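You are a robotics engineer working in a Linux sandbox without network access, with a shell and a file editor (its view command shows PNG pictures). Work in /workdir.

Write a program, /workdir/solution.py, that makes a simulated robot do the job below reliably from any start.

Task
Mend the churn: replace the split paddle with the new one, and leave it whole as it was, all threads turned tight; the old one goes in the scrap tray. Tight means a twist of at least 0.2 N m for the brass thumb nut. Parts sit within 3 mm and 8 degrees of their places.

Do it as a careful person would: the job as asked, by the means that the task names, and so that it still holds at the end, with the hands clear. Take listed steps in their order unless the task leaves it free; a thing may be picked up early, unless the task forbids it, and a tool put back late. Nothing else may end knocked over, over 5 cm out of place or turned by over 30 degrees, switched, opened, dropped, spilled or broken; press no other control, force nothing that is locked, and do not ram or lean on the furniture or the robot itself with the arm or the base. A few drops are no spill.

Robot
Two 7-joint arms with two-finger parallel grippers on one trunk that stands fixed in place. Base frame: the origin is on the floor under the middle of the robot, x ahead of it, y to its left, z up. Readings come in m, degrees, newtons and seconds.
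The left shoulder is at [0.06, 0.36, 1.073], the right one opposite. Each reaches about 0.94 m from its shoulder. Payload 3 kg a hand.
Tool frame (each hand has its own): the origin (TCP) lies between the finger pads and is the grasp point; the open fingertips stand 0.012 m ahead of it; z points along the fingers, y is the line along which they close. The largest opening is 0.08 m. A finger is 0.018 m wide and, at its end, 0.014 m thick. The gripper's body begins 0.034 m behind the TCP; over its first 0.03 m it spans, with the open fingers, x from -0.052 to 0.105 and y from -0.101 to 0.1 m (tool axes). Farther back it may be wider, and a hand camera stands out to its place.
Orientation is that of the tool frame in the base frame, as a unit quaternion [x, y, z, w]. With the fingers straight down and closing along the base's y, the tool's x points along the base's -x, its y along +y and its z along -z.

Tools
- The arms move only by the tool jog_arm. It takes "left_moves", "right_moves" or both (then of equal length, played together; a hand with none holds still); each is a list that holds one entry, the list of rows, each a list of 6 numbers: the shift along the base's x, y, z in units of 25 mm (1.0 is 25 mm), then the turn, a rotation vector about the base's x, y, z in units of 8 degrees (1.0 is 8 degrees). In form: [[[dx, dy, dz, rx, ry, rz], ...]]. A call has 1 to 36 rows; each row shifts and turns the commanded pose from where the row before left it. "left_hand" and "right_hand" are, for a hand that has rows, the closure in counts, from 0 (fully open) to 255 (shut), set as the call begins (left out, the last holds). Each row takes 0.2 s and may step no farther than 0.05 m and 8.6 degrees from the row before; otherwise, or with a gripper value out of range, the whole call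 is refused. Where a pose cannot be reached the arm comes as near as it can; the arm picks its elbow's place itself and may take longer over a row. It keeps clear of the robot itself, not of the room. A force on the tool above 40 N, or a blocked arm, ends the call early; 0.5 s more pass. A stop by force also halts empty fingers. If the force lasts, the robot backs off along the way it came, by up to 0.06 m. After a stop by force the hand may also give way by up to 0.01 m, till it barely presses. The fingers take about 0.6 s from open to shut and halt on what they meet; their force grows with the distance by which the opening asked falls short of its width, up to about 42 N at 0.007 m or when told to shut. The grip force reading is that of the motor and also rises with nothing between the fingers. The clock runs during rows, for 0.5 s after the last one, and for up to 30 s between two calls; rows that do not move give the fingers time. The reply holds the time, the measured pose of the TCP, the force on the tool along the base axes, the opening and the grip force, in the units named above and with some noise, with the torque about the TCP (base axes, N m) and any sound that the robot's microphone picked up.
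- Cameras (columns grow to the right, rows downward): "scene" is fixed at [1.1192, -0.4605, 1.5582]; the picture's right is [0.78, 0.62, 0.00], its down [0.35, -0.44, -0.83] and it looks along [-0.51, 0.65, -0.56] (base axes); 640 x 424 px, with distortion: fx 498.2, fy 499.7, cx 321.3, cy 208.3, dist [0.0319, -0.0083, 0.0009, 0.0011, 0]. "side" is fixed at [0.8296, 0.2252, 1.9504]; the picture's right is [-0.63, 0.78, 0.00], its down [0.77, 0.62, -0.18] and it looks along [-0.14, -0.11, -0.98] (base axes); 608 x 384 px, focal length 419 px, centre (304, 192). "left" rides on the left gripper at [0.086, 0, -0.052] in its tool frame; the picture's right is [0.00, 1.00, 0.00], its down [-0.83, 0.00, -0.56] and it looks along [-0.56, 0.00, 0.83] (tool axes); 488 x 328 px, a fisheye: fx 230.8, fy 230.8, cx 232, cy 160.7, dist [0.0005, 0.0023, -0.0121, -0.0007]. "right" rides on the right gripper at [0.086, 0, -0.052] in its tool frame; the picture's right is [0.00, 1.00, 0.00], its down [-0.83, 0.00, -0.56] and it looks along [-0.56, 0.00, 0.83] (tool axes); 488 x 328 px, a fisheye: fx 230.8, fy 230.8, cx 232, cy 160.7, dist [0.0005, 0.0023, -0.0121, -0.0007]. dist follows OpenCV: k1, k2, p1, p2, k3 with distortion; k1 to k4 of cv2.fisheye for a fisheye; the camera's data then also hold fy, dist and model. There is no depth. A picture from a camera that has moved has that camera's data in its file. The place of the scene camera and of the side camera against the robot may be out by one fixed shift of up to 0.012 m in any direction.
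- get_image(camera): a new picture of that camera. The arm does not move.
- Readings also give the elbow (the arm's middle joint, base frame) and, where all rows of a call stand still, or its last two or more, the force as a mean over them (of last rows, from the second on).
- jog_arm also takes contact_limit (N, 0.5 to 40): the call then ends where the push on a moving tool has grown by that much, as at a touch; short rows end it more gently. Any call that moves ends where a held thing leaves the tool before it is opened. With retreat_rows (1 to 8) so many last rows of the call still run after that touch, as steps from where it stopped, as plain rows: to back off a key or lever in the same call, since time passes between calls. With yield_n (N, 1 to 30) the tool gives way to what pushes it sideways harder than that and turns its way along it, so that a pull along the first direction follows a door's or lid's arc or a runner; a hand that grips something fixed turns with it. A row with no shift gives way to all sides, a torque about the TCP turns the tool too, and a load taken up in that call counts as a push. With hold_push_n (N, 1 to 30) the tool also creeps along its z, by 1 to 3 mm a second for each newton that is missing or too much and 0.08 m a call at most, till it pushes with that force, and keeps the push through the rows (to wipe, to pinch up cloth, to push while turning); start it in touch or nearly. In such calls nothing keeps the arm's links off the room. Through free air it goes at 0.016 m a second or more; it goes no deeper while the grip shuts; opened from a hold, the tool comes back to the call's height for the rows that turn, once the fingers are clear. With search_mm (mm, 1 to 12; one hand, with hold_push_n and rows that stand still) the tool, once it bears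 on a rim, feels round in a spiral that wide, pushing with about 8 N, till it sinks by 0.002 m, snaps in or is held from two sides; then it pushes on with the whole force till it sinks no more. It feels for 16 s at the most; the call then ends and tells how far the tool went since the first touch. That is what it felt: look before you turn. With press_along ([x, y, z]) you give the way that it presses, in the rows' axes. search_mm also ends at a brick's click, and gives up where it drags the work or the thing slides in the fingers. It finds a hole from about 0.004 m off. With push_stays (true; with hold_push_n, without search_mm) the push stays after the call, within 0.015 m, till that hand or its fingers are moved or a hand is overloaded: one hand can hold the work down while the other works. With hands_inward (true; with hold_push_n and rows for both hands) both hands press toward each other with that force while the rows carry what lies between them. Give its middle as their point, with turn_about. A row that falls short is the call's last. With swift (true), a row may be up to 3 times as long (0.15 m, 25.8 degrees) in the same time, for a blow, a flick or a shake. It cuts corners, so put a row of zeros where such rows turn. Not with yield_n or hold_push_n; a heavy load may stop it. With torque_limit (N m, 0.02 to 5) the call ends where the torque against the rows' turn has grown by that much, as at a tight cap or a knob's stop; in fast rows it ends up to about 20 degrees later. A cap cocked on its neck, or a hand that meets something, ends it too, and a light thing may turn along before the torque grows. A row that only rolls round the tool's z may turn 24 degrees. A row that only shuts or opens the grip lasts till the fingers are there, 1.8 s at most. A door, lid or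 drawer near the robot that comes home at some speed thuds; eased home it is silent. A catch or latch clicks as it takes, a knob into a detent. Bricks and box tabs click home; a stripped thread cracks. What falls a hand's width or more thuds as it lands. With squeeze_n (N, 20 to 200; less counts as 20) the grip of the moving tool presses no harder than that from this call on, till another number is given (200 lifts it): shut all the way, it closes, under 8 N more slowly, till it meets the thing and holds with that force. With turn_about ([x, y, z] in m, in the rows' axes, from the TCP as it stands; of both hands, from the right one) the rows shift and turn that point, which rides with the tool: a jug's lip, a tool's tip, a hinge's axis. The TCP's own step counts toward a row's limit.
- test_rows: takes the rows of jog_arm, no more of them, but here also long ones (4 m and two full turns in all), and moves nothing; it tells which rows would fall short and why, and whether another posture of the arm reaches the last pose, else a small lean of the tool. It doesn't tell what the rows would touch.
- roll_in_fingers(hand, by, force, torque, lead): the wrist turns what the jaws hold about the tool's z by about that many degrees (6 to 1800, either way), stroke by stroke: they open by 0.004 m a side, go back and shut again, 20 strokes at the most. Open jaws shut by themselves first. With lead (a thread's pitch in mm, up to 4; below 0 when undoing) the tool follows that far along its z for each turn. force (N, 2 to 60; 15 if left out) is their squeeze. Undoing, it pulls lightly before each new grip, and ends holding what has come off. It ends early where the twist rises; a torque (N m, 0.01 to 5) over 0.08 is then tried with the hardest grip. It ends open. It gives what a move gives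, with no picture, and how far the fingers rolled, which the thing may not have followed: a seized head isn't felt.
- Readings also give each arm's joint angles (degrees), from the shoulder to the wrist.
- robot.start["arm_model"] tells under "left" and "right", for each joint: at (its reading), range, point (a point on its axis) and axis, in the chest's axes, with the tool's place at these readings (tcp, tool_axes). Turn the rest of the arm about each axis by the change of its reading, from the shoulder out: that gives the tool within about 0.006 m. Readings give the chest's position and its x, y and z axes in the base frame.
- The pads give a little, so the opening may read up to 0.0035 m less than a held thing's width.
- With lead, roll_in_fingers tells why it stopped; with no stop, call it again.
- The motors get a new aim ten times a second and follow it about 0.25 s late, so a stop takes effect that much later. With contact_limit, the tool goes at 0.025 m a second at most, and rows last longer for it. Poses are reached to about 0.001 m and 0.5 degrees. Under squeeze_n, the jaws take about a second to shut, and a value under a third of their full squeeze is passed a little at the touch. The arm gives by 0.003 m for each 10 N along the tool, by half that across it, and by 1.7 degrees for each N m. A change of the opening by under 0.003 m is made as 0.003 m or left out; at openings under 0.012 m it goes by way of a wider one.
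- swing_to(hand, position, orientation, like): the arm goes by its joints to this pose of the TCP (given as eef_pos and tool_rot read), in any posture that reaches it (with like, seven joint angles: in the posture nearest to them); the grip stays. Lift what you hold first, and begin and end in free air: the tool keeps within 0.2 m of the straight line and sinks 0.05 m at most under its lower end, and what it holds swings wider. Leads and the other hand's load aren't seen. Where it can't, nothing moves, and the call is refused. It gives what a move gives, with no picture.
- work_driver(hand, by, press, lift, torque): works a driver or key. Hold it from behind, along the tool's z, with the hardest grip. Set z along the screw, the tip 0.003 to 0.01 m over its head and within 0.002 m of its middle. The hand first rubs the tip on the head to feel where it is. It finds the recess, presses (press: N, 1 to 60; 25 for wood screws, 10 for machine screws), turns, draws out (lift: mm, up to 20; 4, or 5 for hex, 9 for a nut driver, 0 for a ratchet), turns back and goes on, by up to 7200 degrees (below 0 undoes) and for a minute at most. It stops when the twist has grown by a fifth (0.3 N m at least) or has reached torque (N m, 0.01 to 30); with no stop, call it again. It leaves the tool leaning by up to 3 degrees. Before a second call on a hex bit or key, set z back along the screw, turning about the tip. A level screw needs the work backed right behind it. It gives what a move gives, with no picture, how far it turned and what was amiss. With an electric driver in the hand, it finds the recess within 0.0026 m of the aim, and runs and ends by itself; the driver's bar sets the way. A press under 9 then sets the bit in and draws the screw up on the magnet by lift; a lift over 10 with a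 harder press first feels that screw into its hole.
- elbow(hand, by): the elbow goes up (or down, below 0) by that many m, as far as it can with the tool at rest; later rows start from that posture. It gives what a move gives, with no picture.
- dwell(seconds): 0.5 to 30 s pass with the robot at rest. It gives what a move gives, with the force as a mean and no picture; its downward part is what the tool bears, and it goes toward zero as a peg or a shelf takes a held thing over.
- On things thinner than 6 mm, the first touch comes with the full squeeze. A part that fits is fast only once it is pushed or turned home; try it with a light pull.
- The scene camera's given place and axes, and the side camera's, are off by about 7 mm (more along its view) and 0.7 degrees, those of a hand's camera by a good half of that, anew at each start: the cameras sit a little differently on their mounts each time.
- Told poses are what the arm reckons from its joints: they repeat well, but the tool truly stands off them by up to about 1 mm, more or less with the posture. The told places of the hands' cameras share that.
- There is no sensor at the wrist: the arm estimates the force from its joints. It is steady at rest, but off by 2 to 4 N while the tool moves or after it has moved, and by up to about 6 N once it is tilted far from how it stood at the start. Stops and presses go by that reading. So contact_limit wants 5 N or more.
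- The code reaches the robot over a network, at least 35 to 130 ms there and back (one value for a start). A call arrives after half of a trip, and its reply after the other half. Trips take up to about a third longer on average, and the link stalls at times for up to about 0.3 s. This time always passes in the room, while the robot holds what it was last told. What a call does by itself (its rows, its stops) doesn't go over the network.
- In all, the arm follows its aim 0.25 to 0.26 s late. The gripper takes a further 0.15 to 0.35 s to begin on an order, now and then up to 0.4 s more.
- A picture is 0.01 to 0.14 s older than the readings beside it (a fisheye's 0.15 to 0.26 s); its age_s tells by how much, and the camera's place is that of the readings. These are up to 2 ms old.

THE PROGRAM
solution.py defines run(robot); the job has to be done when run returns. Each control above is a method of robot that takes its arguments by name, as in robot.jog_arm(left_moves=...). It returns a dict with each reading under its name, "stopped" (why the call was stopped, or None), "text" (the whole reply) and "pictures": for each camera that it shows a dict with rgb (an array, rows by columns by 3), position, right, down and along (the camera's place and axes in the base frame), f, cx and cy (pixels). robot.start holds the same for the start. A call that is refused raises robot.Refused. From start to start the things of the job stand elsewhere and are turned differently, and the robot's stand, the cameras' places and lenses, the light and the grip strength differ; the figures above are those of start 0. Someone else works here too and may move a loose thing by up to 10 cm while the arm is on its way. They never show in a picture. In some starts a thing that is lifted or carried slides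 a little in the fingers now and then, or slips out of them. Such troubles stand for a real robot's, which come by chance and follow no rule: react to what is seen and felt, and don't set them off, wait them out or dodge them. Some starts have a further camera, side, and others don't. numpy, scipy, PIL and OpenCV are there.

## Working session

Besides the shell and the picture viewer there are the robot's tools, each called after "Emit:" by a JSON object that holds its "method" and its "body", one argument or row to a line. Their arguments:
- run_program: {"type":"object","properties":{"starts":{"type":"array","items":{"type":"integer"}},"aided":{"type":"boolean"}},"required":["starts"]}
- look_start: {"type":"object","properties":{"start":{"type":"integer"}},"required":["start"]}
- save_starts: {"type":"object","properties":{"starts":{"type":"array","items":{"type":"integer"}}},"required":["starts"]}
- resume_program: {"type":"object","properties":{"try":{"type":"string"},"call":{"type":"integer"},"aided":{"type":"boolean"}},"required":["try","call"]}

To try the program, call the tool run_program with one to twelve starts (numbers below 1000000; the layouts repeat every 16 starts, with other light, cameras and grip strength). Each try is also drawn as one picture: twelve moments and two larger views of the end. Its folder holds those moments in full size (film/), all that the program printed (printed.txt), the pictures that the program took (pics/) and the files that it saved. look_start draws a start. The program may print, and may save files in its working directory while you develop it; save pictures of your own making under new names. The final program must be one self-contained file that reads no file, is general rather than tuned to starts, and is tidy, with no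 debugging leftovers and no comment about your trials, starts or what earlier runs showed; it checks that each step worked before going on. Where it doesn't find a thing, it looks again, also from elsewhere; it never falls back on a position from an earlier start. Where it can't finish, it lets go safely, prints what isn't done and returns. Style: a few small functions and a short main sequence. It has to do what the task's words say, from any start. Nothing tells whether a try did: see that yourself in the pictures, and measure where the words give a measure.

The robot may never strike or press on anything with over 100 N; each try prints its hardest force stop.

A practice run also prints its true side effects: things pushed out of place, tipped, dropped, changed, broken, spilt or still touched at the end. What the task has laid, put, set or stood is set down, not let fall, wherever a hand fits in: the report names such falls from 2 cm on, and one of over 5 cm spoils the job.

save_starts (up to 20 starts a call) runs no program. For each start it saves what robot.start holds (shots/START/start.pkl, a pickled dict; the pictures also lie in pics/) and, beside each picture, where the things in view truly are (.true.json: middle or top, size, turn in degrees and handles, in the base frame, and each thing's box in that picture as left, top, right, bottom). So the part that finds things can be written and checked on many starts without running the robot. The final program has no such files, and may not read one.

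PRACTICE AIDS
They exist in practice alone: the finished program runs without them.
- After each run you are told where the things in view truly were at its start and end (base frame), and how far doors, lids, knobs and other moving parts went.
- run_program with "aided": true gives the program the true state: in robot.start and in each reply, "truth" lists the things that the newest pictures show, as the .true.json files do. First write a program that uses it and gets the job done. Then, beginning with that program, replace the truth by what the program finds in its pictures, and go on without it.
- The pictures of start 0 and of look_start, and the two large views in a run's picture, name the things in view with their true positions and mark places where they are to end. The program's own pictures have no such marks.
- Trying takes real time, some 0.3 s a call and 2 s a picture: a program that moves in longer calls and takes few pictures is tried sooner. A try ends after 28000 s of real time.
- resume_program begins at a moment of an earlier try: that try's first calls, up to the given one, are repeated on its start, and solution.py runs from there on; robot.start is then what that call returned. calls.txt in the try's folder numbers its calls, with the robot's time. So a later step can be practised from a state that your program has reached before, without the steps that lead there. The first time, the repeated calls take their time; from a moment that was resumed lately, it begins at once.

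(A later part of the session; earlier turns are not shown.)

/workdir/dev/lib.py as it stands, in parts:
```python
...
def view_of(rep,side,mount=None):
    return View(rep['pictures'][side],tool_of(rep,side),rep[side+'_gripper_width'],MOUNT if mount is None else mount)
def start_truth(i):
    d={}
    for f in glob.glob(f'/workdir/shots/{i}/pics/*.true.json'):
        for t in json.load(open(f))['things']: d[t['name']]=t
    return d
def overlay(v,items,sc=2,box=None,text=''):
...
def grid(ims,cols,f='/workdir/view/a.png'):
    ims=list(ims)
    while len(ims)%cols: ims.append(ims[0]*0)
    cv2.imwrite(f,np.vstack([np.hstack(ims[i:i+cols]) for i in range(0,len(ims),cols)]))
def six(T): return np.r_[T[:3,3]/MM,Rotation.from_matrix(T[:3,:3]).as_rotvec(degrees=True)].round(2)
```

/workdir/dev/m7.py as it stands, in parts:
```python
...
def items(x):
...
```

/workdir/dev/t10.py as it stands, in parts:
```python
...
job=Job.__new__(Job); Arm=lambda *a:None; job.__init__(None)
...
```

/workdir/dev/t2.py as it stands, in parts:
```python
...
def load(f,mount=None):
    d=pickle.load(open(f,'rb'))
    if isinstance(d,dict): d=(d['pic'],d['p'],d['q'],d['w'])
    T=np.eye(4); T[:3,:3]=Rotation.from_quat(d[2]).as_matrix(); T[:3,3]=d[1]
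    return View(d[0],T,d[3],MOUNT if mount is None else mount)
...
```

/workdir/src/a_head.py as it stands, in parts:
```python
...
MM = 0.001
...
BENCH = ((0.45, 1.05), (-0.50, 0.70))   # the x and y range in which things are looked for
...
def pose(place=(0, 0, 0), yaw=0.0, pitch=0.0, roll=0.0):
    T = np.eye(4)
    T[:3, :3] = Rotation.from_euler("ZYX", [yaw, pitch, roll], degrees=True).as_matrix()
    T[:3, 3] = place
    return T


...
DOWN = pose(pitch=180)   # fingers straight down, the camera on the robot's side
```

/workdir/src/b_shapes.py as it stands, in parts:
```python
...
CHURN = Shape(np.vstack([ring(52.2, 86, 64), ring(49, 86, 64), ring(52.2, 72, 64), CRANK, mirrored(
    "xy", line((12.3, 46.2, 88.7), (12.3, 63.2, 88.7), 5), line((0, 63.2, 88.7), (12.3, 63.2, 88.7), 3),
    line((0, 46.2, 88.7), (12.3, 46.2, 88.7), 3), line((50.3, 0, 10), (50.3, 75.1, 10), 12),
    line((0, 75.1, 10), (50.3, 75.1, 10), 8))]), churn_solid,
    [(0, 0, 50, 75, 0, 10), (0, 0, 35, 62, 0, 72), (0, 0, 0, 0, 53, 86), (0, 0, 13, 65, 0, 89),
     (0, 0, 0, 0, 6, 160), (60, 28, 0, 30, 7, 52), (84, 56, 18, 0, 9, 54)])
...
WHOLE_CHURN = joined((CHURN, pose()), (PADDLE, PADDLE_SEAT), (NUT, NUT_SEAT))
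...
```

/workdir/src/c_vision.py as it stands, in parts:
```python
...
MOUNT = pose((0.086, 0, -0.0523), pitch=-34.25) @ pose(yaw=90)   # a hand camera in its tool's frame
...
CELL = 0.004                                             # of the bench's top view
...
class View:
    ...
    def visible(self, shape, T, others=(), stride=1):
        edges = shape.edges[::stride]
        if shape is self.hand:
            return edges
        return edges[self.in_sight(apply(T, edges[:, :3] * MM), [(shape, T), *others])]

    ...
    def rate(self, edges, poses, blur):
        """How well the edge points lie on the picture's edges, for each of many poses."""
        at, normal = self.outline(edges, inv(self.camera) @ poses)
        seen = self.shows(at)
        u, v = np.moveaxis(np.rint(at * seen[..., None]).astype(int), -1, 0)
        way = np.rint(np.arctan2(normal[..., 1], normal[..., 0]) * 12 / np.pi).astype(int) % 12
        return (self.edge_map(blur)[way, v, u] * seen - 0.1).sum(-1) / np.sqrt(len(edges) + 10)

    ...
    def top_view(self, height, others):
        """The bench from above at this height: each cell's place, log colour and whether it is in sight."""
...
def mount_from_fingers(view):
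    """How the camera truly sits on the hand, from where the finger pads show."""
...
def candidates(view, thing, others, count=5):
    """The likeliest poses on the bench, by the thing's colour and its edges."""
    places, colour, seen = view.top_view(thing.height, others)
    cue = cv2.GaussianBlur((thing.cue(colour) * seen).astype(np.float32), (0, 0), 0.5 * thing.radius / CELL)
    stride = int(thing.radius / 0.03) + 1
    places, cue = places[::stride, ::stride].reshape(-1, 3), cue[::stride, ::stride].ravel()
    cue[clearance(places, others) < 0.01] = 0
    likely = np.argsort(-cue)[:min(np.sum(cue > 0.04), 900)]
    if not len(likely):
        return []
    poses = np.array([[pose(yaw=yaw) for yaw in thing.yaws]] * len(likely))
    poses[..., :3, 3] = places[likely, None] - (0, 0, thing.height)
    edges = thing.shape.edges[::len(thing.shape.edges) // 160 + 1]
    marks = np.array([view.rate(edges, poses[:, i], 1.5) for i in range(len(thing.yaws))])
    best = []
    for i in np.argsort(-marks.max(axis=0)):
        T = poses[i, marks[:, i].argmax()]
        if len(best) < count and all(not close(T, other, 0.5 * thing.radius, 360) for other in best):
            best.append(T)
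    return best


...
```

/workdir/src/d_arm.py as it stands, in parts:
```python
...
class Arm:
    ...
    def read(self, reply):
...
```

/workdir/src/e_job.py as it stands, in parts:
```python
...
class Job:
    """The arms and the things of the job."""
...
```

```bash
cd /workdir; cat src/e_job.py
```

```text
# ---------------------------------------------------------------- the workplace

SURE = 0.52      # the share of a thing's edges that a picture has to bear out
HOVER = 0.045    # the hand looks at a thing from this far above its grip
GAPE = 0.046     # the opening with which it comes down
NUT_GRIP = pose((0, 0, 0.016))
LOOKOUTS = [("left", 0.52, 0.15), ("left", 0.55, -0.08), ("left", 0.52, 0.42), ("left", 0.68, 0.2),
            ("right", 0.52, -0.25), ("right", 0.68, -0.15)]


def grips(shape, place, yaws):
    """The hand's poses in a thing's frame, each with a mark for how awkward it is."""
    options = [(abs(lean) + flip / 15, pose(yaw=yaw) @ place @ pose(pitch=-lean) @ pose(yaw=flip) @ DOWN)
               for lean in range(-21, 36, 7) for flip in (0, 180) for yaw in yaws]
    return [(mark, grip) for mark, grip in options if clearance(apply(grip, PALM), [(shape, pose())]).min() > 0.004]


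def turned(T, step):
    return [T @ pose(yaw=yaw) for yaw in range(0, 360, step)]


class Job:
    """The arms and the things of the job."""

    def __init__(self, robot):
        self.arms = {side: Arm(robot, side) for side in ("left", "right")}
        self.arm = self.arms["left"]
        vanes = grips(PADDLE, pose((-0.031, 0, 0.032)), range(0, 360, 90))
        self.churn = Thing("churn", WHOLE_CHURN, darkness, 0.06, 0.07, range(0, 180, 20))
        self.tray = Thing("scrap tray", TRAY, blue, 0.012, 0.07, range(0, 180, 15))
        self.old = Thing("split paddle", PADDLE, darkness, 0.025, 0.035, range(0, 90, 15), vanes, 0.006)
        self.new = Thing("new paddle", PADDLE, orange, 0.025, 0.035, range(0, 90, 15), vanes, 0.006)
        self.nut = Thing("thumb nut", NUT, brassy, 0.01, 0.014, [0], grips(NUT, NUT_GRIP, range(0, 360, 30)), 0.0272)

    def around(self, thing=None):
        """The shapes and places of all other things that stand somewhere."""
        return [(other.shape, other.place) for other in (self.churn, self.tray, self.old, self.new, self.nut)
                if other is not thing and other.place is not None]

    def use(self, arm):
        """Gives the bench to this arm; the other one withdraws."""
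        for other in self.arms.values():
            if other is not arm and not close(other.aim, other.rest, 0.01, 5):
                other.travel(other.rest)
        self.arm = arm
        return arm


def outlooks(job):
    """The newest picture, and then one from each lookout."""
    yield job.arm.view
    for side, x, y in LOOKOUTS:
        arm = job.use(job.arms[side])
        arm.travel(arm.within_reach(pose((x, y, 1.22)) @ DOWN), None if arm.load else 0.08)
        yield arm.look()


def spot(job, view, thing):
    """Whether the picture shows the thing, where it was or elsewhere; its place is brought up to date."""
    others = job.around(thing)
    place, support = find_near(view, thing, thing.place, others) if thing.place is not None else (None, 0)
    if support < SURE:
        place, support = find(view, thing, others)
    if support >= SURE:
        thing.place = place
    return support >= SURE


def seek(job, thing):
    if not any(spot(job, view, thing) for view in outlooks(job)):
        raise Trouble(f"the {thing.name} is nowhere to be seen")


def parking_places(job):
    """Places for the nut on bare wood, the best first: roomy, in easy reach and near the churn."""
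    arm, others = job.arms["left"], job.around(job.nut)
    for view in outlooks(job):
        places, bare = (part[::4, ::4] for part in bare_wood(view, others))
        x, y, _ = np.moveaxis(places - job.churn.place[:3, 3], -1, 0)
        room = np.minimum(bare, clearance(places, others))
        marks = (4 * np.minimum(room, 0.07) - 0.3 * np.hypot(x, y)
                 - np.maximum(norm(places[..., :2] - arm.shoulder[:2], axis=-1) - 0.68, 0))
        good = (room > 0.04) & (abs(x - 0.1) < 0.15) & (abs(y) < 0.4)
        goals = [pose(place) for place in places[good][np.argsort(-marks[good])][:40]
                 if arm.can_work(pose(place) @ NUT_GRIP @ DOWN, HOVER, others)]
        if goals:
            return goals
    raise Trouble("there is no bare place for the thumb nut")


# ---------------------------------------------------------------- carrying

def goal_for(job, arm, thing, grip, goals, lift):
    """The goal that the hand can serve with this grip and the least turn from straight, or None."""
    others = job.around(thing)
    by_turn = sorted(goals, key=lambda goal: abs(arm.numbers(goal @ grip)[3]))
    return next((goal for goal in by_turn if arm.can_work(goal @ grip, lift, others)), None)


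def plan(job, thing, goals, lift):
    """The arm and the grip with which the thing is best taken to one of the goals."""
    options = [(lean + 15 * (arm.side == "right") + abs(arm.numbers(thing.place @ grip)[3]) / 15, arm, grip)
               for arm in job.arms.values() for lean, grip in thing.grips]
    draw = HOVER if thing.place[2, 3] < TABLE_Z + 0.05 else SPINDLE_LIFT
    for _, arm, grip in sorted(options, key=lambda option: option[0]):
        if arm.can_work(thing.place @ grip, draw, job.around(thing)):
            if goal_for(job, arm, thing, grip, goals, lift) is not None:
                return arm, grip, draw
    raise Trouble(f"neither hand gets at the {thing.name}")


def pick(job, thing, goals, lift):
    """Takes a thing up with a grip that suits the goals."""
    for _ in range(7):
        arm, grip, draw = plan(job, thing, goals, lift)
        planned = thing.place
        job.use(arm).travel(raised(planned @ grip, HOVER), GAPE)
        arm.look()
        seek(job, thing)
        if job.arm is not arm or not close(arm.tool, raised(thing.place @ grip, HOVER), 0.012, 8):
            continue
        arm.settle(raised(thing.place @ grip, HOVER), 1.2 * MM)
        if arm.lower((thing.place @ grip)[2, 3], 0.003) and arm.grip(thing):
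            arm.load, arm.held = thing, grip
            if arm.feel(draw, 15):
                return
        arm.release(GAPE)
        arm.lift((planned @ grip)[2, 3] + HOVER - arm.aim[2, 3])
    raise Trouble(f"the {thing.name} cannot be picked up")


def put(job, goals, lift, onto=None):
    """Sets the held thing down at one of the goals, which are given in the frame of what it goes onto."""
    arm, thing = job.arm, job.arm.load
    for _ in range(7):
        frame = onto.place if onto else pose()
        goal = goal_for(job, arm, thing, arm.held, [frame @ goal for goal in goals], lift)
        if goal is None:
            raise Trouble(f"the hand cannot bring the {thing.name} to its place")
        job.use(arm).travel(raised(goal @ arm.held, lift))
        carried, support = find_in_hand(arm.look(), thing, arm.held)
        if support >= SURE:
            arm.held = inv(carried) @ arm.tool
        thing.place = arm.tool @ inv(arm.held)
        if onto is job.tray:
            seek(job, onto)
        elif onto is job.churn and arm.side == "right":
            place, support = find_near(arm.view, onto, onto.place, job.around(onto))
            frame, goal = (place, place @ inv(frame) @ goal) if support >= SURE else (frame, goal)
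        if onto is job.tray:
            goal = onto.place @ inv(frame) @ goal
        if job.arm is not arm or not close(arm.tool, raised(goal @ arm.held, lift), 0.012, 8):
            continue
        arm.settle(raised(goal @ arm.held, lift), 0.6 * MM)
        height = (goal @ arm.held)[2, 3]
        down = arm.lower(height - 0.002, 0.004)
        if not down and onto is job.churn:
            arm.follow([arm.aim] * 2, hold_push_n=7, search_mm=4, press_along=[0, 0, -1])
            down = arm.tool[2, 3] < height + 0.0025
        if down:
            thing.place = goal
            arm.release(GAPE)
            arm.lift(HOVER)
            return
        arm.feel(height + lift - arm.aim[2, 3], 20)
    raise Trouble(f"the {thing.name} does not go down to its place")


def carry(job, thing, goals, lift, onto=None):
    """Brings a thing to one of the goals and sees that it is there; takes it up again if it is not."""
    for _ in range(5):
        try:
            if not job.arm.load:
                pick(job, thing, [onto.place @ goal for goal in goals] if onto else goals, lift)
            put(job, goals, lift, onto)
            meant = thing.place
            job.arm.look()
            seek(job, thing)
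            if norm(thing.place[:3, 3] - meant[:3, 3]) < (0.003 if onto is job.churn else 0.015):
                return
        except Slipped as slip:
            print(f"{slip}; looking for it")
            thing.place = None
            job.arm.release(0.08)
            job.arm.look()
            seek(job, thing)
    raise Trouble(f"the {thing.name} does not stay in its place")


# ---------------------------------------------------------------- the steps

SPINDLE_LIFT = 0.07   # draws a paddle clear of the spindle


def survey(job):
    """Calibrates the hand cameras on the fingers and finds the churn, the tray and the new paddle."""
    for arm in job.arms.values():
        arm.mount, support = mount_from_fingers(arm.view)
        if support < 0.6:
            job.use(arm).travel(pose((0.6, 0.25 * arm.sign, 1.15)) @ DOWN)
            arm.mount, support = mount_from_fingers(arm.look())
        arm.view.mount = arm.mount
    job.use(job.arms["left"])
    seek(job, job.churn)
    fits = [find_near(job.arm.view, job.churn, T, ()) for T in turned(job.churn.place, 90) if T[0, 0] > -0.5]
    job.churn.place = max(fits, key=lambda fit: fit[1])[0]
    job.churn.shape = CHURN
    job.old.place, job.nut.place = job.churn.place @ PADDLE_SEAT, job.churn.place @ NUT_SEAT
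    seek(job, job.tray)
    seek(job, job.new)
    job.parking = parking_places(job)


def measure_churn(job):
    """Looks at the churn closely from two opposite sides, which also trues up the left camera."""
    arm, churn, views = job.use(job.arms["left"]), job.churn.place, []
    whole = Thing("churn", WHOLE_CHURN, None, 0, 0, job.churn.yaws)
    arm.travel(pose(job.nut.place[:3, 3]) @ raised(NUT_GRIP, 0.04) @ DOWN, GAPE)
    churn, _ = find_near(arm.look(), whole, churn, ())
    views.append(arm.view)
    arm.roll(-170)
    arm.follow([arm.aim])
    views.append(arm.look())
    sightings = [(view, view.visible(WHOLE_CHURN, churn)) for view in views]
    x, support = adjust(sightings, lambda x: [inv(view.tool @ nudge(x[6:]) @ arm.mount) @ churn @ nudge(x[:6])
                                              for view in views], (2, 2, 1, 0, 0, 1, 0.3, 0.3, 0.3, 0.5, 0.5, 0.5))
    if support < SURE:
        raise Trouble("the churn does not show clearly from close by")
    arm.mount, job.churn.place = nudge(x[6:]) @ arm.mount, churn @ nudge(x[:6])
    job.old.place, job.nut.place = job.churn.place @ PADDLE_SEAT, job.churn.place @ NUT_SEAT


def take_hold(job, way, squeeze):
    """Grips the nut on its stud, with the wrist wound back for a full stroke (way 1 undoes, -1 tightens)."""
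    arm = job.arm
    hold = pose(job.nut.place[:3, 3]) @ NUT_GRIP
    yaw = arm.middle_yaw(hold) - way * TWIST
    arm.roll(yaw - arm.numbers(arm.aim)[3])
    if arm.aim[2, 3] > hold[2, 3] + 0.006:
        arm.settle(raised(hold, 0.025) @ pose(yaw=yaw) @ DOWN, 1.0 * MM)
        arm.lower(hold[2, 3], 0.003)
    arm.settle(hold @ pose(yaw=yaw) @ DOWN, 1.2 * MM)
    if not arm.grip(job.nut, squeeze):
        raise Trouble("the fingers do not find the thumb nut on its stud")


def undo_nut(job):
    """Unscrews the nut stroke by stroke, till a light pull brings it away."""
    arm, climb = job.arm, PITCH * 2 * TWIST / 360
    for _ in range(16):
        take_hold(job, 1, 200)
        if arm.roll(2 * TWIST, climb):
            job.nut.place = raised(job.nut.place, climb)
        if arm.feel(0.02, 8):
            arm.load, arm.held = job.nut, NUT_GRIP @ DOWN
            return
        arm.release(0.038)
    raise Trouble("the thumb nut does not come off")


def park_nut(job):
    carry(job, job.nut, turned(job.parking[0], 30), 0.03)


def scrap_old_paddle(job):
    carry(job, job.old, turned(pose((0, 0, 0.004)), 30), HOVER, job.tray)


def fit_new_paddle(job):
    carry(job, job.new, turned(PADDLE_SEAT, 90), SPINDLE_LIFT, job.churn)


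def seat_nut(job):
    carry(job, job.nut, turned(THREAD_START, 30), 0.02, job.churn)


def tighten_nut(job):
    """Runs the nut down with a light grip, and has the wrist turn it tight where it meets the paddle."""
    arm, home = job.use(job.arms["left"]), job.churn.place @ NUT_SEAT
    job.nut.place = job.churn.place @ THREAD_START
    arm.travel(pose(job.nut.place[:3, 3]) @ raised(NUT_GRIP, HOVER) @ DOWN, GAPE)
    for _ in range(14):
        take_hold(job, -1, 20)
        sink = min(PITCH * 2 * TWIST / 360, job.nut.place[2, 3] - home[2, 3])
        arm.follow([raised(arm.aim, -0.001)])
        if arm.roll(-2 * TWIST, -sink, torque_limit=0.3):
            job.nut.place = raised(job.nut.place, -sink)
            arm.release(0.038)
            continue
        arm.release(0.038)
        take_hold(job, -1, 20)
        reply = arm.read(arm.robot.roll_in_fingers(hand=arm.side, by=90, force=20, torque=0.4, lead=PITCH / MM))
        arm.aim = arm.tool
        arm.release(0.038)
        if abs(reply["fingers rolled"]) < 80:
            arm.lift(HOVER)
            job.nut.place, support = find_near(arm.look(), job.nut, home, job.around(job.nut))
            if support >= SURE and close(job.nut.place, home, 0.002, 180):
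                return
            raise Trouble("the thumb nut is tight but not down on the paddle")
    raise Trouble("the thumb nut does not turn tight")


def withdraw(job):
    """Sets down what is still held, and takes both hands clear."""
    if job.arm.load:
        put(job, [goal for place in job.parking[:5] for goal in turned(place, 90)], HOVER)
    job.arm.release(GAPE)
    job.arm.lift(0.02)
    job.use(None)


STEPS = (survey, measure_churn, undo_nut, park_nut, scrap_old_paddle, fit_new_paddle, seat_nut, tighten_nut)


def run(robot):
    job, left = Job(robot), list(STEPS)
    try:
        while left:
            left[0](job)
            left.pop(0)
        print("The churn is mended.")
    except (Trouble, robot.Refused) as why:
        print(f"Stopped: {why}. Not done:", ", ".join(step.__name__.replace("_", " ") for step in left))
    try:
        withdraw(job)
    except (Trouble, robot.Refused) as why:
        print(f"The hands are not clear: {why}")
```

```bash
cd /workdir; cat dev/shim.py dev/build.sh dev/lib.py dev/t10.py dev/t11.py; ls runs
```

```text
# ================= development shim
import pickle as _pk, time as _tm, traceback as _tb
np.set_printoptions(precision=4, suppress=True, linewidth=200)
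_LOG=[]; _TR={}
def _six(T): return np.r_[T[:3,3]/MM,Rotation.from_matrix(T[:3,:3]).as_euler('ZYX',degrees=True)].round(1).tolist()
class _Spy:
    def __init__(s,r): s.r=r; s.start=r.start; s.Refused=r.Refused; s.n=0; s.last=r.start; s.t0=_tm.time()
    def __getattr__(s,name):
        f=getattr(s.r,name)
        def call(**k):
            s.n+=1
            try: rep=f(**k)
            except s.r.Refused as e: print('REFUSED',name,k,e); raise
            side=k.get('camera') or k.get('hand') or ('left' if 'left_moves' in k else 'right')
            if side not in('left','right'): side='left'
            new=rep
            if side+'_eef_pos' not in rep:
                if s.n<5: print(list(rep),rep['text'])
                rep=dict(s.last,**rep)
            else: s.last=rep
            T=pose(rep[side+'_eef_pos']); T[:3,:3]=Rotation.from_quat(rep[side+'_tool_rot']).as_matrix()
            kk={a:b for a,b in k.items() if not a.endswith('_moves')}
            rows=np.array(k.get(side+'_moves',[[]])[0]).reshape(-1,6)
            print(f"#{s.n} t{rep['time']:.1f} r{_tm.time()-s.t0:.0f} {side[0].upper()} {name[:4]} n{len(rows)} d{(rows.sum(0)*[25,25,25,8,8,8]).round(1).tolist()} {kk} -> {_six(T@inv(DOWN))} F{rep[side+'_force']} T{rep[side+'_ft_torque']} w{rep[side+'_gripper_width']} q7 {rep[side+'_joint angles'][6]}", ('STOP '+rep['stopped'][:110]) if rep['stopped'] else '')
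            ex=[l for l in rep['text'].split('\n') if l.strip() and not l.startswith(('right_','chest','left_','time','left joints','right joints','stopped'))]
            if ex: print('      |',' | '.join(ex)[:600])
            if name=='get_image':
                _LOG.append(dict(n=s.n,side=side,pic=rep['pictures'][side],tool=T,w=rep[side+'_gripper_width'],truth=rep.get('truth')))
                _TR.clear(); _TR.update({t['name'].replace('brass ',''):t for t in rep.get('truth') or []})
                if _TR: print('      truth',{n:(t.get('centre') or t.get('top'),t['yaw'],t.get('tilt')) for n,t in _TR.items()})
            return new
        return call
def _wrap(name):
    f=globals()[name]
    def g(view,thing,*a):
        t=_tm.process_time(); r=f(view,thing,*a)
        print(f'      {name} {thing.name}:',None if r[0] is None else _six(r[0]),'support %.2f cpu %.1f'%(r[1],_tm.process_time()-t))
        if _LOG: _LOG[-1].setdefault('finds',[]).append((name,thing.name,r,view.mount))
        return r
    globals()[name]=g
for _n in('find','find_near','find_in_hand'): _wrap(_n)
def _step(f):
    def g(job):
        print('=====',f.__name__); f(job)
        print('   places',{t.name:_six(t.place) for t in(job.churn,job.tray,job.old,job.new,job.nut) if t.place is not None},'mount',_six(inv(MOUNT)@job.arms['left'].mount))
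    g.__name__=f.__name__; return g
STEPS=tuple(_step(f) for f in STEPS)
_run=run
def run(robot):
    for side in('left','right'):
        T=pose(robot.start[side+'_eef_pos']); T[:3,:3]=Rotation.from_quat(robot.start[side+'_tool_rot']).as_matrix()
        if side in robot.start.get('pictures',{}): _LOG.insert(0,dict(n=0,side=side,pic=robot.start['pictures'][side],tool=T,w=robot.start[side+'_gripper_width'],truth=robot.start.get('truth')))
    try: _run(_Spy(robot))
    except Exception: print(_tb.format_exc())
    finally: _pk.dump(_LOG,open('log.pkl','wb'))
#!/bin/bash
cd /workdir; cat src/*.py > solution.py
[ "$1" = dev ] && cat dev/shim.py >> solution.py
python3 -m py_compile solution.py && wc -l solution.py
import glob,pickle,json,time
import numpy as np
np.set_printoptions(precision=4, suppress=True, linewidth=170)
exec(''.join(open(f).read() for f in sorted(glob.glob('/workdir/src/*.py'))))
def tool_of(rep,side):
    T=np.eye(4); T[:3,:3]=Rotation.from_quat(rep[side+'_tool_rot']).as_matrix(); T[:3,3]=rep[side+'_eef_pos']; return T
def view_of(rep,side,mount=None):
    return View(rep['pictures'][side],tool_of(rep,side),rep[side+'_gripper_width'],MOUNT if mount is None else mount)
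def start_truth(i):
    d={}
    for f in glob.glob(f'/workdir/shots/{i}/pics/*.true.json'):
        for t in json.load(open(f))['things']: d[t['name']]=t
    return d
def overlay(v,items,sc=2,box=None,text=''):
    im=cv2.resize(v.lens['rgb'][:,:,::-1],None,fx=sc,fy=sc,interpolation=cv2.INTER_CUBIC)
    for it in items:
        shape,T=it[:2]
        if T is None: continue
        e=shape.edges if shape is v.hand else v.visible(shape,T,it[2] if len(it)>2 else ())
        for u in v.pixels(apply(inv(v.camera)@T,e[:,:3]*MM)): cv2.circle(im,tuple(((u+.5)*sc*16-8).astype(int).tolist()),12,(0,255,0),-1,shift=4)
    if box: im=im[int(box[1]*sc):int(box[3]*sc),int(box[0]*sc):int(box[2]*sc)].copy()
    cv2.putText(im,text,(4,14),0,.5,(0,0,255),1)
    return im
def grid(ims,cols,f='/workdir/view/a.png'):
    ims=list(ims)
    while len(ims)%cols: ims.append(ims[0]*0)
    cv2.imwrite(f,np.vstack([np.hstack(ims[i:i+cols]) for i in range(0,len(ims),cols)]))
def six(T): return np.r_[T[:3,3]/MM,Rotation.from_matrix(T[:3,:3]).as_rotvec(degrees=True)].round(2)
import sys
exec(open('dev/lib.py').read())
job=Job.__new__(Job); Arm=lambda *a:None; job.__init__(None)
job.churn.yaws=range(0,360,20)
rng=np.random.default_rng(0)
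def inside(shape):
    P=rng.uniform((-80,-80,0),(80,80,166),(400000,3)); P=P[shape.solid(*P.T)]; return P[:200]*MM
IN={t.name:inside(t.shape) for t in(job.churn,job.tray,job.new)}
out=[]
for i in range(int(sys.argv[1]),76,2):
    s=pickle.load(open(f'shots/{i}/start.pkl','rb')); tr=start_truth(i)
    ch=pose((*tr['split paddle']['centre'][:2],.86))
    for side in('left','right'):
        v=view_of(s,side); v.mount,ms=mount_from_fingers(v)
        pl,c,seen=v.top_view(0,()); wood=np.log(np.maximum(v.sample(v.pixels(apply(inv(v.camera),pl))),0)+8)[0,0]-c[0,0]
        for th,n,per in((job.churn,'split paddle',90),(job.new,'new paddle',90),(job.tray,'scrap tray',180)):
            if n not in tr: continue
            o=() if th is job.churn else [(WHOLE_CHURN._replace(bulk=CHURN.bulk),ch)]
            t=time.time(); C=candidates(v,th,o); ce=tr[n].get('centre') or tr[n]['top']
            for k,G in enumerate(C+[pose((*ce[:2],.86),tr[n]['yaw']+90*(th is job.churn))]):
                T,sup=find_near(v,th,G,o)
                err=norm(T[:2,3]-ce[:2]); ey=(heading(T)-tr[n]['yaw']+per/2)%per-per/2
                e=v.visible(th.shape,T,o); at,nm=v.outline(e,inv(v.camera)@T); u=np.rint(at).astype(int)
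                way=np.rint(np.arctan2(nm[:,1],nm[:,0])*12/np.pi).astype(int)%12
                em=v.edge_map(0)[way,u[:,1],u[:,0]] if len(e) else np.zeros(1)
                P=apply(T,IN[th.name]); vis=v.in_sight(P,o); col=np.log(np.maximum(v.sample(v.pixels(apply(inv(v.camera),P))[None])[0],0)+8)-wood
                cue=th.cue(col[vis]) if vis.any() else np.zeros(1)
                out.append(dict(i=i,side=side,name=th.name,k=k if k<len(C) else -1,ok=err<.014 and abs(ey)<6,err=err,sup=sup,n=len(e),em=em.mean(),emf=(em>.25).mean(),vis=vis.mean(),cue=(cue>.03).mean(),ms=ms,t=time.time()-t,T=T))
pickle.dump(out,open(f'/tmp/f{sys.argv[1]}.pkl','wb'))
import pickle,numpy as np
np.set_printoptions(precision=2,suppress=True,linewidth=170)
D=pickle.load(open('/tmp/f0.pkl','rb'))+pickle.load(open('/tmp/f1.pkl','rb'))
print('mount support',np.sort([d['ms'] for d in D if d['name']=='churn' and d['k']==-1])[:10])
for n in('churn','new paddle','scrap tray'):
    E=[d for d in D if d['name']==n]
    print(n,'time',np.mean([d['t'] for d in E if d['k']==-1]))
    for side in('left','right'):
        keys={(d['i']) for d in E if d['side']==side}
        print('  ',side,'missed by candidates',[ (i,[round(float(d['sup']),2) for d in E if d['i']==i and d['side']==side and d['k']<0][0],[round(float(d['vis']),2) for d in E if d['i']==i and d['side']==side and d['k']<0][0]) for i in keys if not any(d['ok'] for d in E if d['i']==i and d['side']==side and d['k']>=0)][:14])
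    for m in('sup','em','emf','cue','vis','n'):
        print('  ',m,'true',np.percentile([d[m] for d in E if d['ok'] and d['k']<0 and d['vis']>.7],[0,2,10,50,90]),'false',np.percentile([d[m] for d in E if not d['ok'] and d['k']>=0 and d['vis']>.7],[10,50,90,98,100]))
002_start0
003_start0
004_start0
005_start0
006_start0
007_start0
008_start0
008_start9
009_start0
009_start17
009_start19
009_start24
009_start28
009_start9
```

```bash
cd /workdir; python3 - <<'E'
import re
p='src/c_vision.py'; s=open(p).read()
s=s.replace('''    cue = cv2.GaussianBlur((thing.cue(colour) * seen).astype(np.float32), (0, 0), 0.5 * thing.radius / CELL)
    stride = int(thing.radius / 0.03) + 1
''','''    cue = (thing.cue(colour) * seen).astype(np.float32)
    patch, surround = (cv2.GaussianBlur(cue, (0, 0), width * thing.radius / CELL) for width in (0.5, 1.5))
    cue, stride = patch - surround, int(thing.radius / 0.03) + 1
''').replace("np.sum(cue > 0.04), 900","np.sum(cue > 0.02), 900")
open(p,'w').write(s)
E
cat > dev/shim.py <<'E'


# ================= development shim
import pickle as _pk, time as _tm, traceback as _tb
np.set_printoptions(precision=4, suppress=True, linewidth=200)
_LOG=[]; _TR={}; _TXT=[]; _print=print; _N=[0,0.0]
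def _log(*a): _TXT.append(' '.join(map(str,a)))
def print(*a):
    _log('>>>',*a); _print(f'#{_N[0]}',*a)
def _six(T): return np.r_[T[:3,3]/MM,Rotation.from_matrix(T[:3,:3]).as_euler('ZYX',degrees=True)].round(1).tolist()
def _flush():
    open('log.txt','w').write('\n'.join(_TXT)+'\n')
class _Spy:
    def __init__(s,r): s.r=r; s.start=r.start; s.Refused=r.Refused; s.n=0; s.last=r.start; s.t0=_tm.time()
    def __getattr__(s,name):
        f=getattr(s.r,name)
        def call(**k):
            s.n+=1; _N[0]=s.n
            try: rep=f(**k)
            except s.r.Refused as e: _log('REFUSED',name,k,e); raise
            try: s.note(name,k,rep)
            except Exception: _log(_tb.format_exc())
            return rep
        return call
    def note(s,name,k,rep):
        side=k.get('camera') or k.get('hand') or ('left' if 'left_moves' in k else 'right')
        if side not in('left','right'): side='left'
        if side+'_eef_pos' not in rep: rep=dict(s.last,**rep)
        else: s.last=rep
        _N[1]=rep['time']
        T=pose(rep[side+'_eef_pos']); T[:3,:3]=Rotation.from_quat(rep[side+'_tool_rot']).as_matrix()
        kk={a:b for a,b in k.items() if not a.endswith('_moves')}
        rows=np.array(k.get(side+'_moves',[[]])[0]).reshape(-1,6)
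        _log(f"#{s.n} t{rep['time']:.1f} {side[0].upper()} {name[:4]} n{len(rows)} d{(rows.sum(0)*[25,25,25,8,8,8]).round(1).tolist()} {kk} -> {_six(T@inv(DOWN))} F{rep[side+'_force']} T{rep[side+'_ft_torque']} w{rep[side+'_gripper_width']} q7 {rep[side+'_joint angles'][6]}".replace(', ',','), ('STOP '+rep['stopped'][:110]) if rep['stopped'] else '')
        ex=[l for l in rep['text'].split('\n') if l.strip() and not l.startswith(('right_','chest','left_','time','left joints','right joints','stopped'))]
        if ex and name!='get_image': _log('      |',' | '.join(ex)[:700])
        if name=='get_image':
            _LOG.append(dict(n=s.n,side=k['camera'],pic=rep['pictures'][k['camera']],tool=T,w=rep[side+'_gripper_width'],truth=rep.get('truth')))
            _TR.clear(); _TR.update({t['name'].replace('brass ',''):t for t in rep.get('truth') or []})
            if _TR: _log('      truth',{n:(t.get('centre') or t.get('top'),t.get('yaw'),t.get('tilt')) for n,t in _TR.items() if any(w in n for w in('paddle','nut','scrap','churn'))})
def _wrap(name):
    f=globals()[name]
    def g(view,thing,*a):
        t=_tm.process_time(); r=f(view,thing,*a)
        if _D[0]==0 or name=='find':
            _log(f'      {name} {thing.name}:',None if r[0] is None else _six(r[0]),'support %.2f cpu %.1f'%(r[1],_tm.process_time()-t))
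            if _LOG: _LOG[-1].setdefault('finds',[]).append((name,thing.name,r,view.mount))
        return r
    def h(*a):
        _D[0]+=1
        try: return g(*a)
        finally: _D[0]-=1
    globals()[name]=h if name=='find' else g
_D=[0]
for _n in('find','find_near','find_in_hand'): _wrap(_n)
def _step(f):
    def g(job):
        _log('=====',f.__name__); f(job)
        _log('   places',{t.name:_six(t.place) for t in(job.churn,job.tray,job.old,job.new,job.nut) if t.place is not None},'mount',_six(inv(MOUNT)@job.arms['left'].mount))
        _flush()
    g.__name__=f.__name__; return g
STEPS=tuple(_step(f) for f in STEPS)
_run=run
def run(robot):
    for side in('left','right'):
        T=pose(robot.start[side+'_eef_pos']); T[:3,:3]=Rotation.from_quat(robot.start[side+'_tool_rot']).as_matrix()
        if side in robot.start.get('pictures',{}): _LOG.insert(0,dict(n=0,side=side,pic=robot.start['pictures'][side],tool=T,w=robot.start[side+'_gripper_width'],truth=robot.start.get('truth')))
    try: _run(_Spy(robot))
    except Exception: print(_tb.format_exc()[-600:])
    finally:
        _pk.dump(_LOG,open('log.pkl','wb')); _flush(); _print('robot time',_N[1])
E
(python3 dev/t10.py 0 & python3 dev/t10.py 1; wait); python3 dev/t11.py
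```

```text
mount support [0.64 0.78 0.84 0.84 0.86 0.86 0.88 0.89 0.89 0.89]
churn time 1.297712798181333
   left missed by candidates [(49, 0.68, 0.95)]
   right missed by candidates [(4, 0.58, 0.99), (16, 0.64, 1.0), (65, 0.68, 1.0)]
   sup true [0.58 0.61 0.63 0.72 0.77] false [0.24 0.29 0.36 0.44 0.57]
   em true [0.48 0.49 0.52 0.57 0.61] false [0.19 0.22 0.26 0.28 0.32]
   emf true [0.65 0.68 0.69 0.74 0.77] false [0.27 0.31 0.37 0.44 0.51]
   cue true [0.57 0.68 0.74 0.91 0.97] false [0.19 0.8  0.98 1.   1.  ]
   vis true [0.95 1.   1.   1.   1.  ] false [1. 1. 1. 1. 1.]
   n true [327.   450.34 512.   525.   546.  ] false [523.  542.  558.  588.2 608. ]
new paddle time 0.8477152036993127
   left missed by candidates [(1, 0.74, 0.94), (2, 0.76, 1.0), (3, 0.62, 1.0), (4, 0.76, 1.0), (8, 0.63, 0.98), (10, 0.73, 1.0), (12, 0.76, 0.59), (15, 0.84, 1.0), (16, 0.67, 0.95), (17, 0.76, 0.99), (18, 0.76, 0.98), (19, 0.58, 1.0), (21, 0.79, 0.97), (22, 0.85, 1.0)]
   right missed by candidates [(0, 0.76, 1.0), (1, 0.78, 1.0), (4, 0.72, 1.0), (5, 0.84, 1.0), (7, 0.71, 1.0), (8, 0.82, 1.0), (9, 0.77, 1.0), (10, 0.78, 1.0), (11, 0.76, 1.0), (12, 0.68, 1.0), (13, 0.79, 1.0), (14, 0.82, 1.0), (17, 0.85, 1.0), (18, 0.81, 1.0)]
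   sup true [0.32 0.57 0.66 0.77 0.84] false [0.33 0.41 0.48 0.52 0.59]
   em true [0.24 0.35 0.4  0.49 0.55] false [0.3  0.36 0.41 0.44 0.47]
   emf true [0.33 0.51 0.57 0.66 0.72] false [0.4  0.46 0.54 0.57 0.61]
   cue true [0.35 0.5  0.7  0.96 1.  ] false [0.45 0.72 0.95 1.   1.  ]
   vis true [0.74 0.88 0.98 1.   1.  ] false [1. 1. 1. 1. 1.]
   n true [130.   173.44 195.6  221.   232.  ] false [220.   223.   228.   234.34 250.  ]
scrap tray time 0.9177044614365226
   left missed by candidates [(65, 0.82, 1.0)]
   right missed by candidates [(12, 0.54, 1.0)]
   sup true [0.5  0.54 0.61 0.72 0.85] false [0.31 0.48 0.66 0.75 0.88]
   em true [0.53 0.55 0.6  0.75 0.81] false [0.33 0.47 0.61 0.66 0.76]
   emf true [0.66 0.68 0.75 0.92 0.96] false [0.44 0.62 0.83 0.9  0.96]
   cue true [0.01 0.66 0.77 0.93 0.98] false [0.46 0.72 0.9  0.97 0.99]
   vis true [0.87 0.9  0.94 1.   1.  ] false [0.94 1.   1.   1.   1.  ]
   n true [117. 122. 132. 156. 156.] false [129. 156. 156. 156. 156.]
```

```bash
cd /workdir; cat > dev/t12.py <<'E'
import sys
exec(open('dev/lib.py').read())
job=Job.__new__(Job); Arm=lambda *a:None; job.__init__(None)
ims=[]
for i,side in [(2,'left'),(4,'left'),(10,'left'),(15,'left')]:
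    s=pickle.load(open(f'shots/{i}/start.pkl','rb')); tr=start_truth(i)
    ch=pose((*tr['split paddle']['centre'][:2],.86))
    v=view_of(s,side); v.mount,ms=mount_from_fingers(v)
    th=job.new; o=[(WHOLE_CHURN._replace(bulk=CHURN.bulk),ch)]
    places, colour, seen = v.top_view(th.height, o)
    cue = (th.cue(colour) * seen).astype(np.float32)
    patch, surround = (cv2.GaussianBlur(cue, (0, 0), width * th.radius / CELL) for width in (0.5, 1.5))
    d=patch-surround
    ce=tr['new paddle']['centre']; ij=int((ce[0]-BENCH[0][0])/CELL),int((ce[1]-BENCH[1][0])/CELL)
    print(i,ce,tr['new paddle']['yaw'],'cue',patch[ij],d[ij],'rank',(d[::2,::2]>d[ij]).sum(),'max',d.max())
    C=candidates(v,th,o); print([six(T)[[0,1,5]] for T in C])
    G=pose((*ce[:2],.86),tr['new paddle']['yaw'])
    e=th.shape.edges[::len(th.shape.edges)//160+1]
    print(len(th.shape.edges),len(e),v.rate(e,np.array(C+[G]),1.5), [round(float(v.rate(v.visible(th.shape,T),T[None],1.5)[0]),2) for T in C+[G]])
    ims.append(overlay(v,[(th.shape,T) for T in C],1.5))
grid(ims,2)
E
python3 dev/t12.py
```

```text
2 [0.733, -0.116, 0.882] -20.0 cue 0.27573666 0.1946082 rank 4 max 0.20934397
[array([522.,  -4.,   0.]), array([490.,  12.,   0.]), array([514., -20.,   0.]), array([514., -52.,   0.]), array([506.,  28.,   0.])]
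320 107 [2.282  2.2773 2.268  2.2289 2.2123 1.9848] [3.22, 3.14, 3.13, 3.0, 3.15, 3.85]
4 [0.802, -0.18, 0.882] 114.0 cue 0.2610893 0.18785742 rank 10 max 0.21780995
[array([ 522., -116.,    0.]), array([ 514., -100.,    0.]), array([506., -84.,   0.]), array([ 530., -132.,    0.]), array([498., -68.,   0.])]
320 107 [2.3639 2.2086 2.1759 2.0425 2.0409 1.3838] [3.23, 3.31, 3.14, 3.05, 2.83, 2.56]
10 [0.711, -0.148, 0.882] -116.0 cue 0.3016517 0.21467721 rank 5 max 0.23292376
[array([498.,  60.,   0.]), array([538.,   4.,   0.]), array([530.,  60.,   0.]), array([530., -44.,   0.]), array([554., -28.,   0.])]
320 107 [2.2345 2.1931 2.0986 2.0971 2.0898 2.1803] [2.9, 3.02, 3.06, 2.88, 2.91, 4.12]
15 [0.735, -0.247, 0.882] -126.0 cue 0.29554608 0.20501152 rank 10 max 0.23100446
[array([546.,  20.,   0.]), array([554., -12.,   0.]), array([554., -60.,   0.]), array([538.,   4.,   0.]), array([546., -28.,   0.])]
320 107 [2.53   2.3434 2.2575 2.2423 2.1956 2.0928] [3.65, 3.13, 2.98, 2.93, 3.28, 3.89]
```

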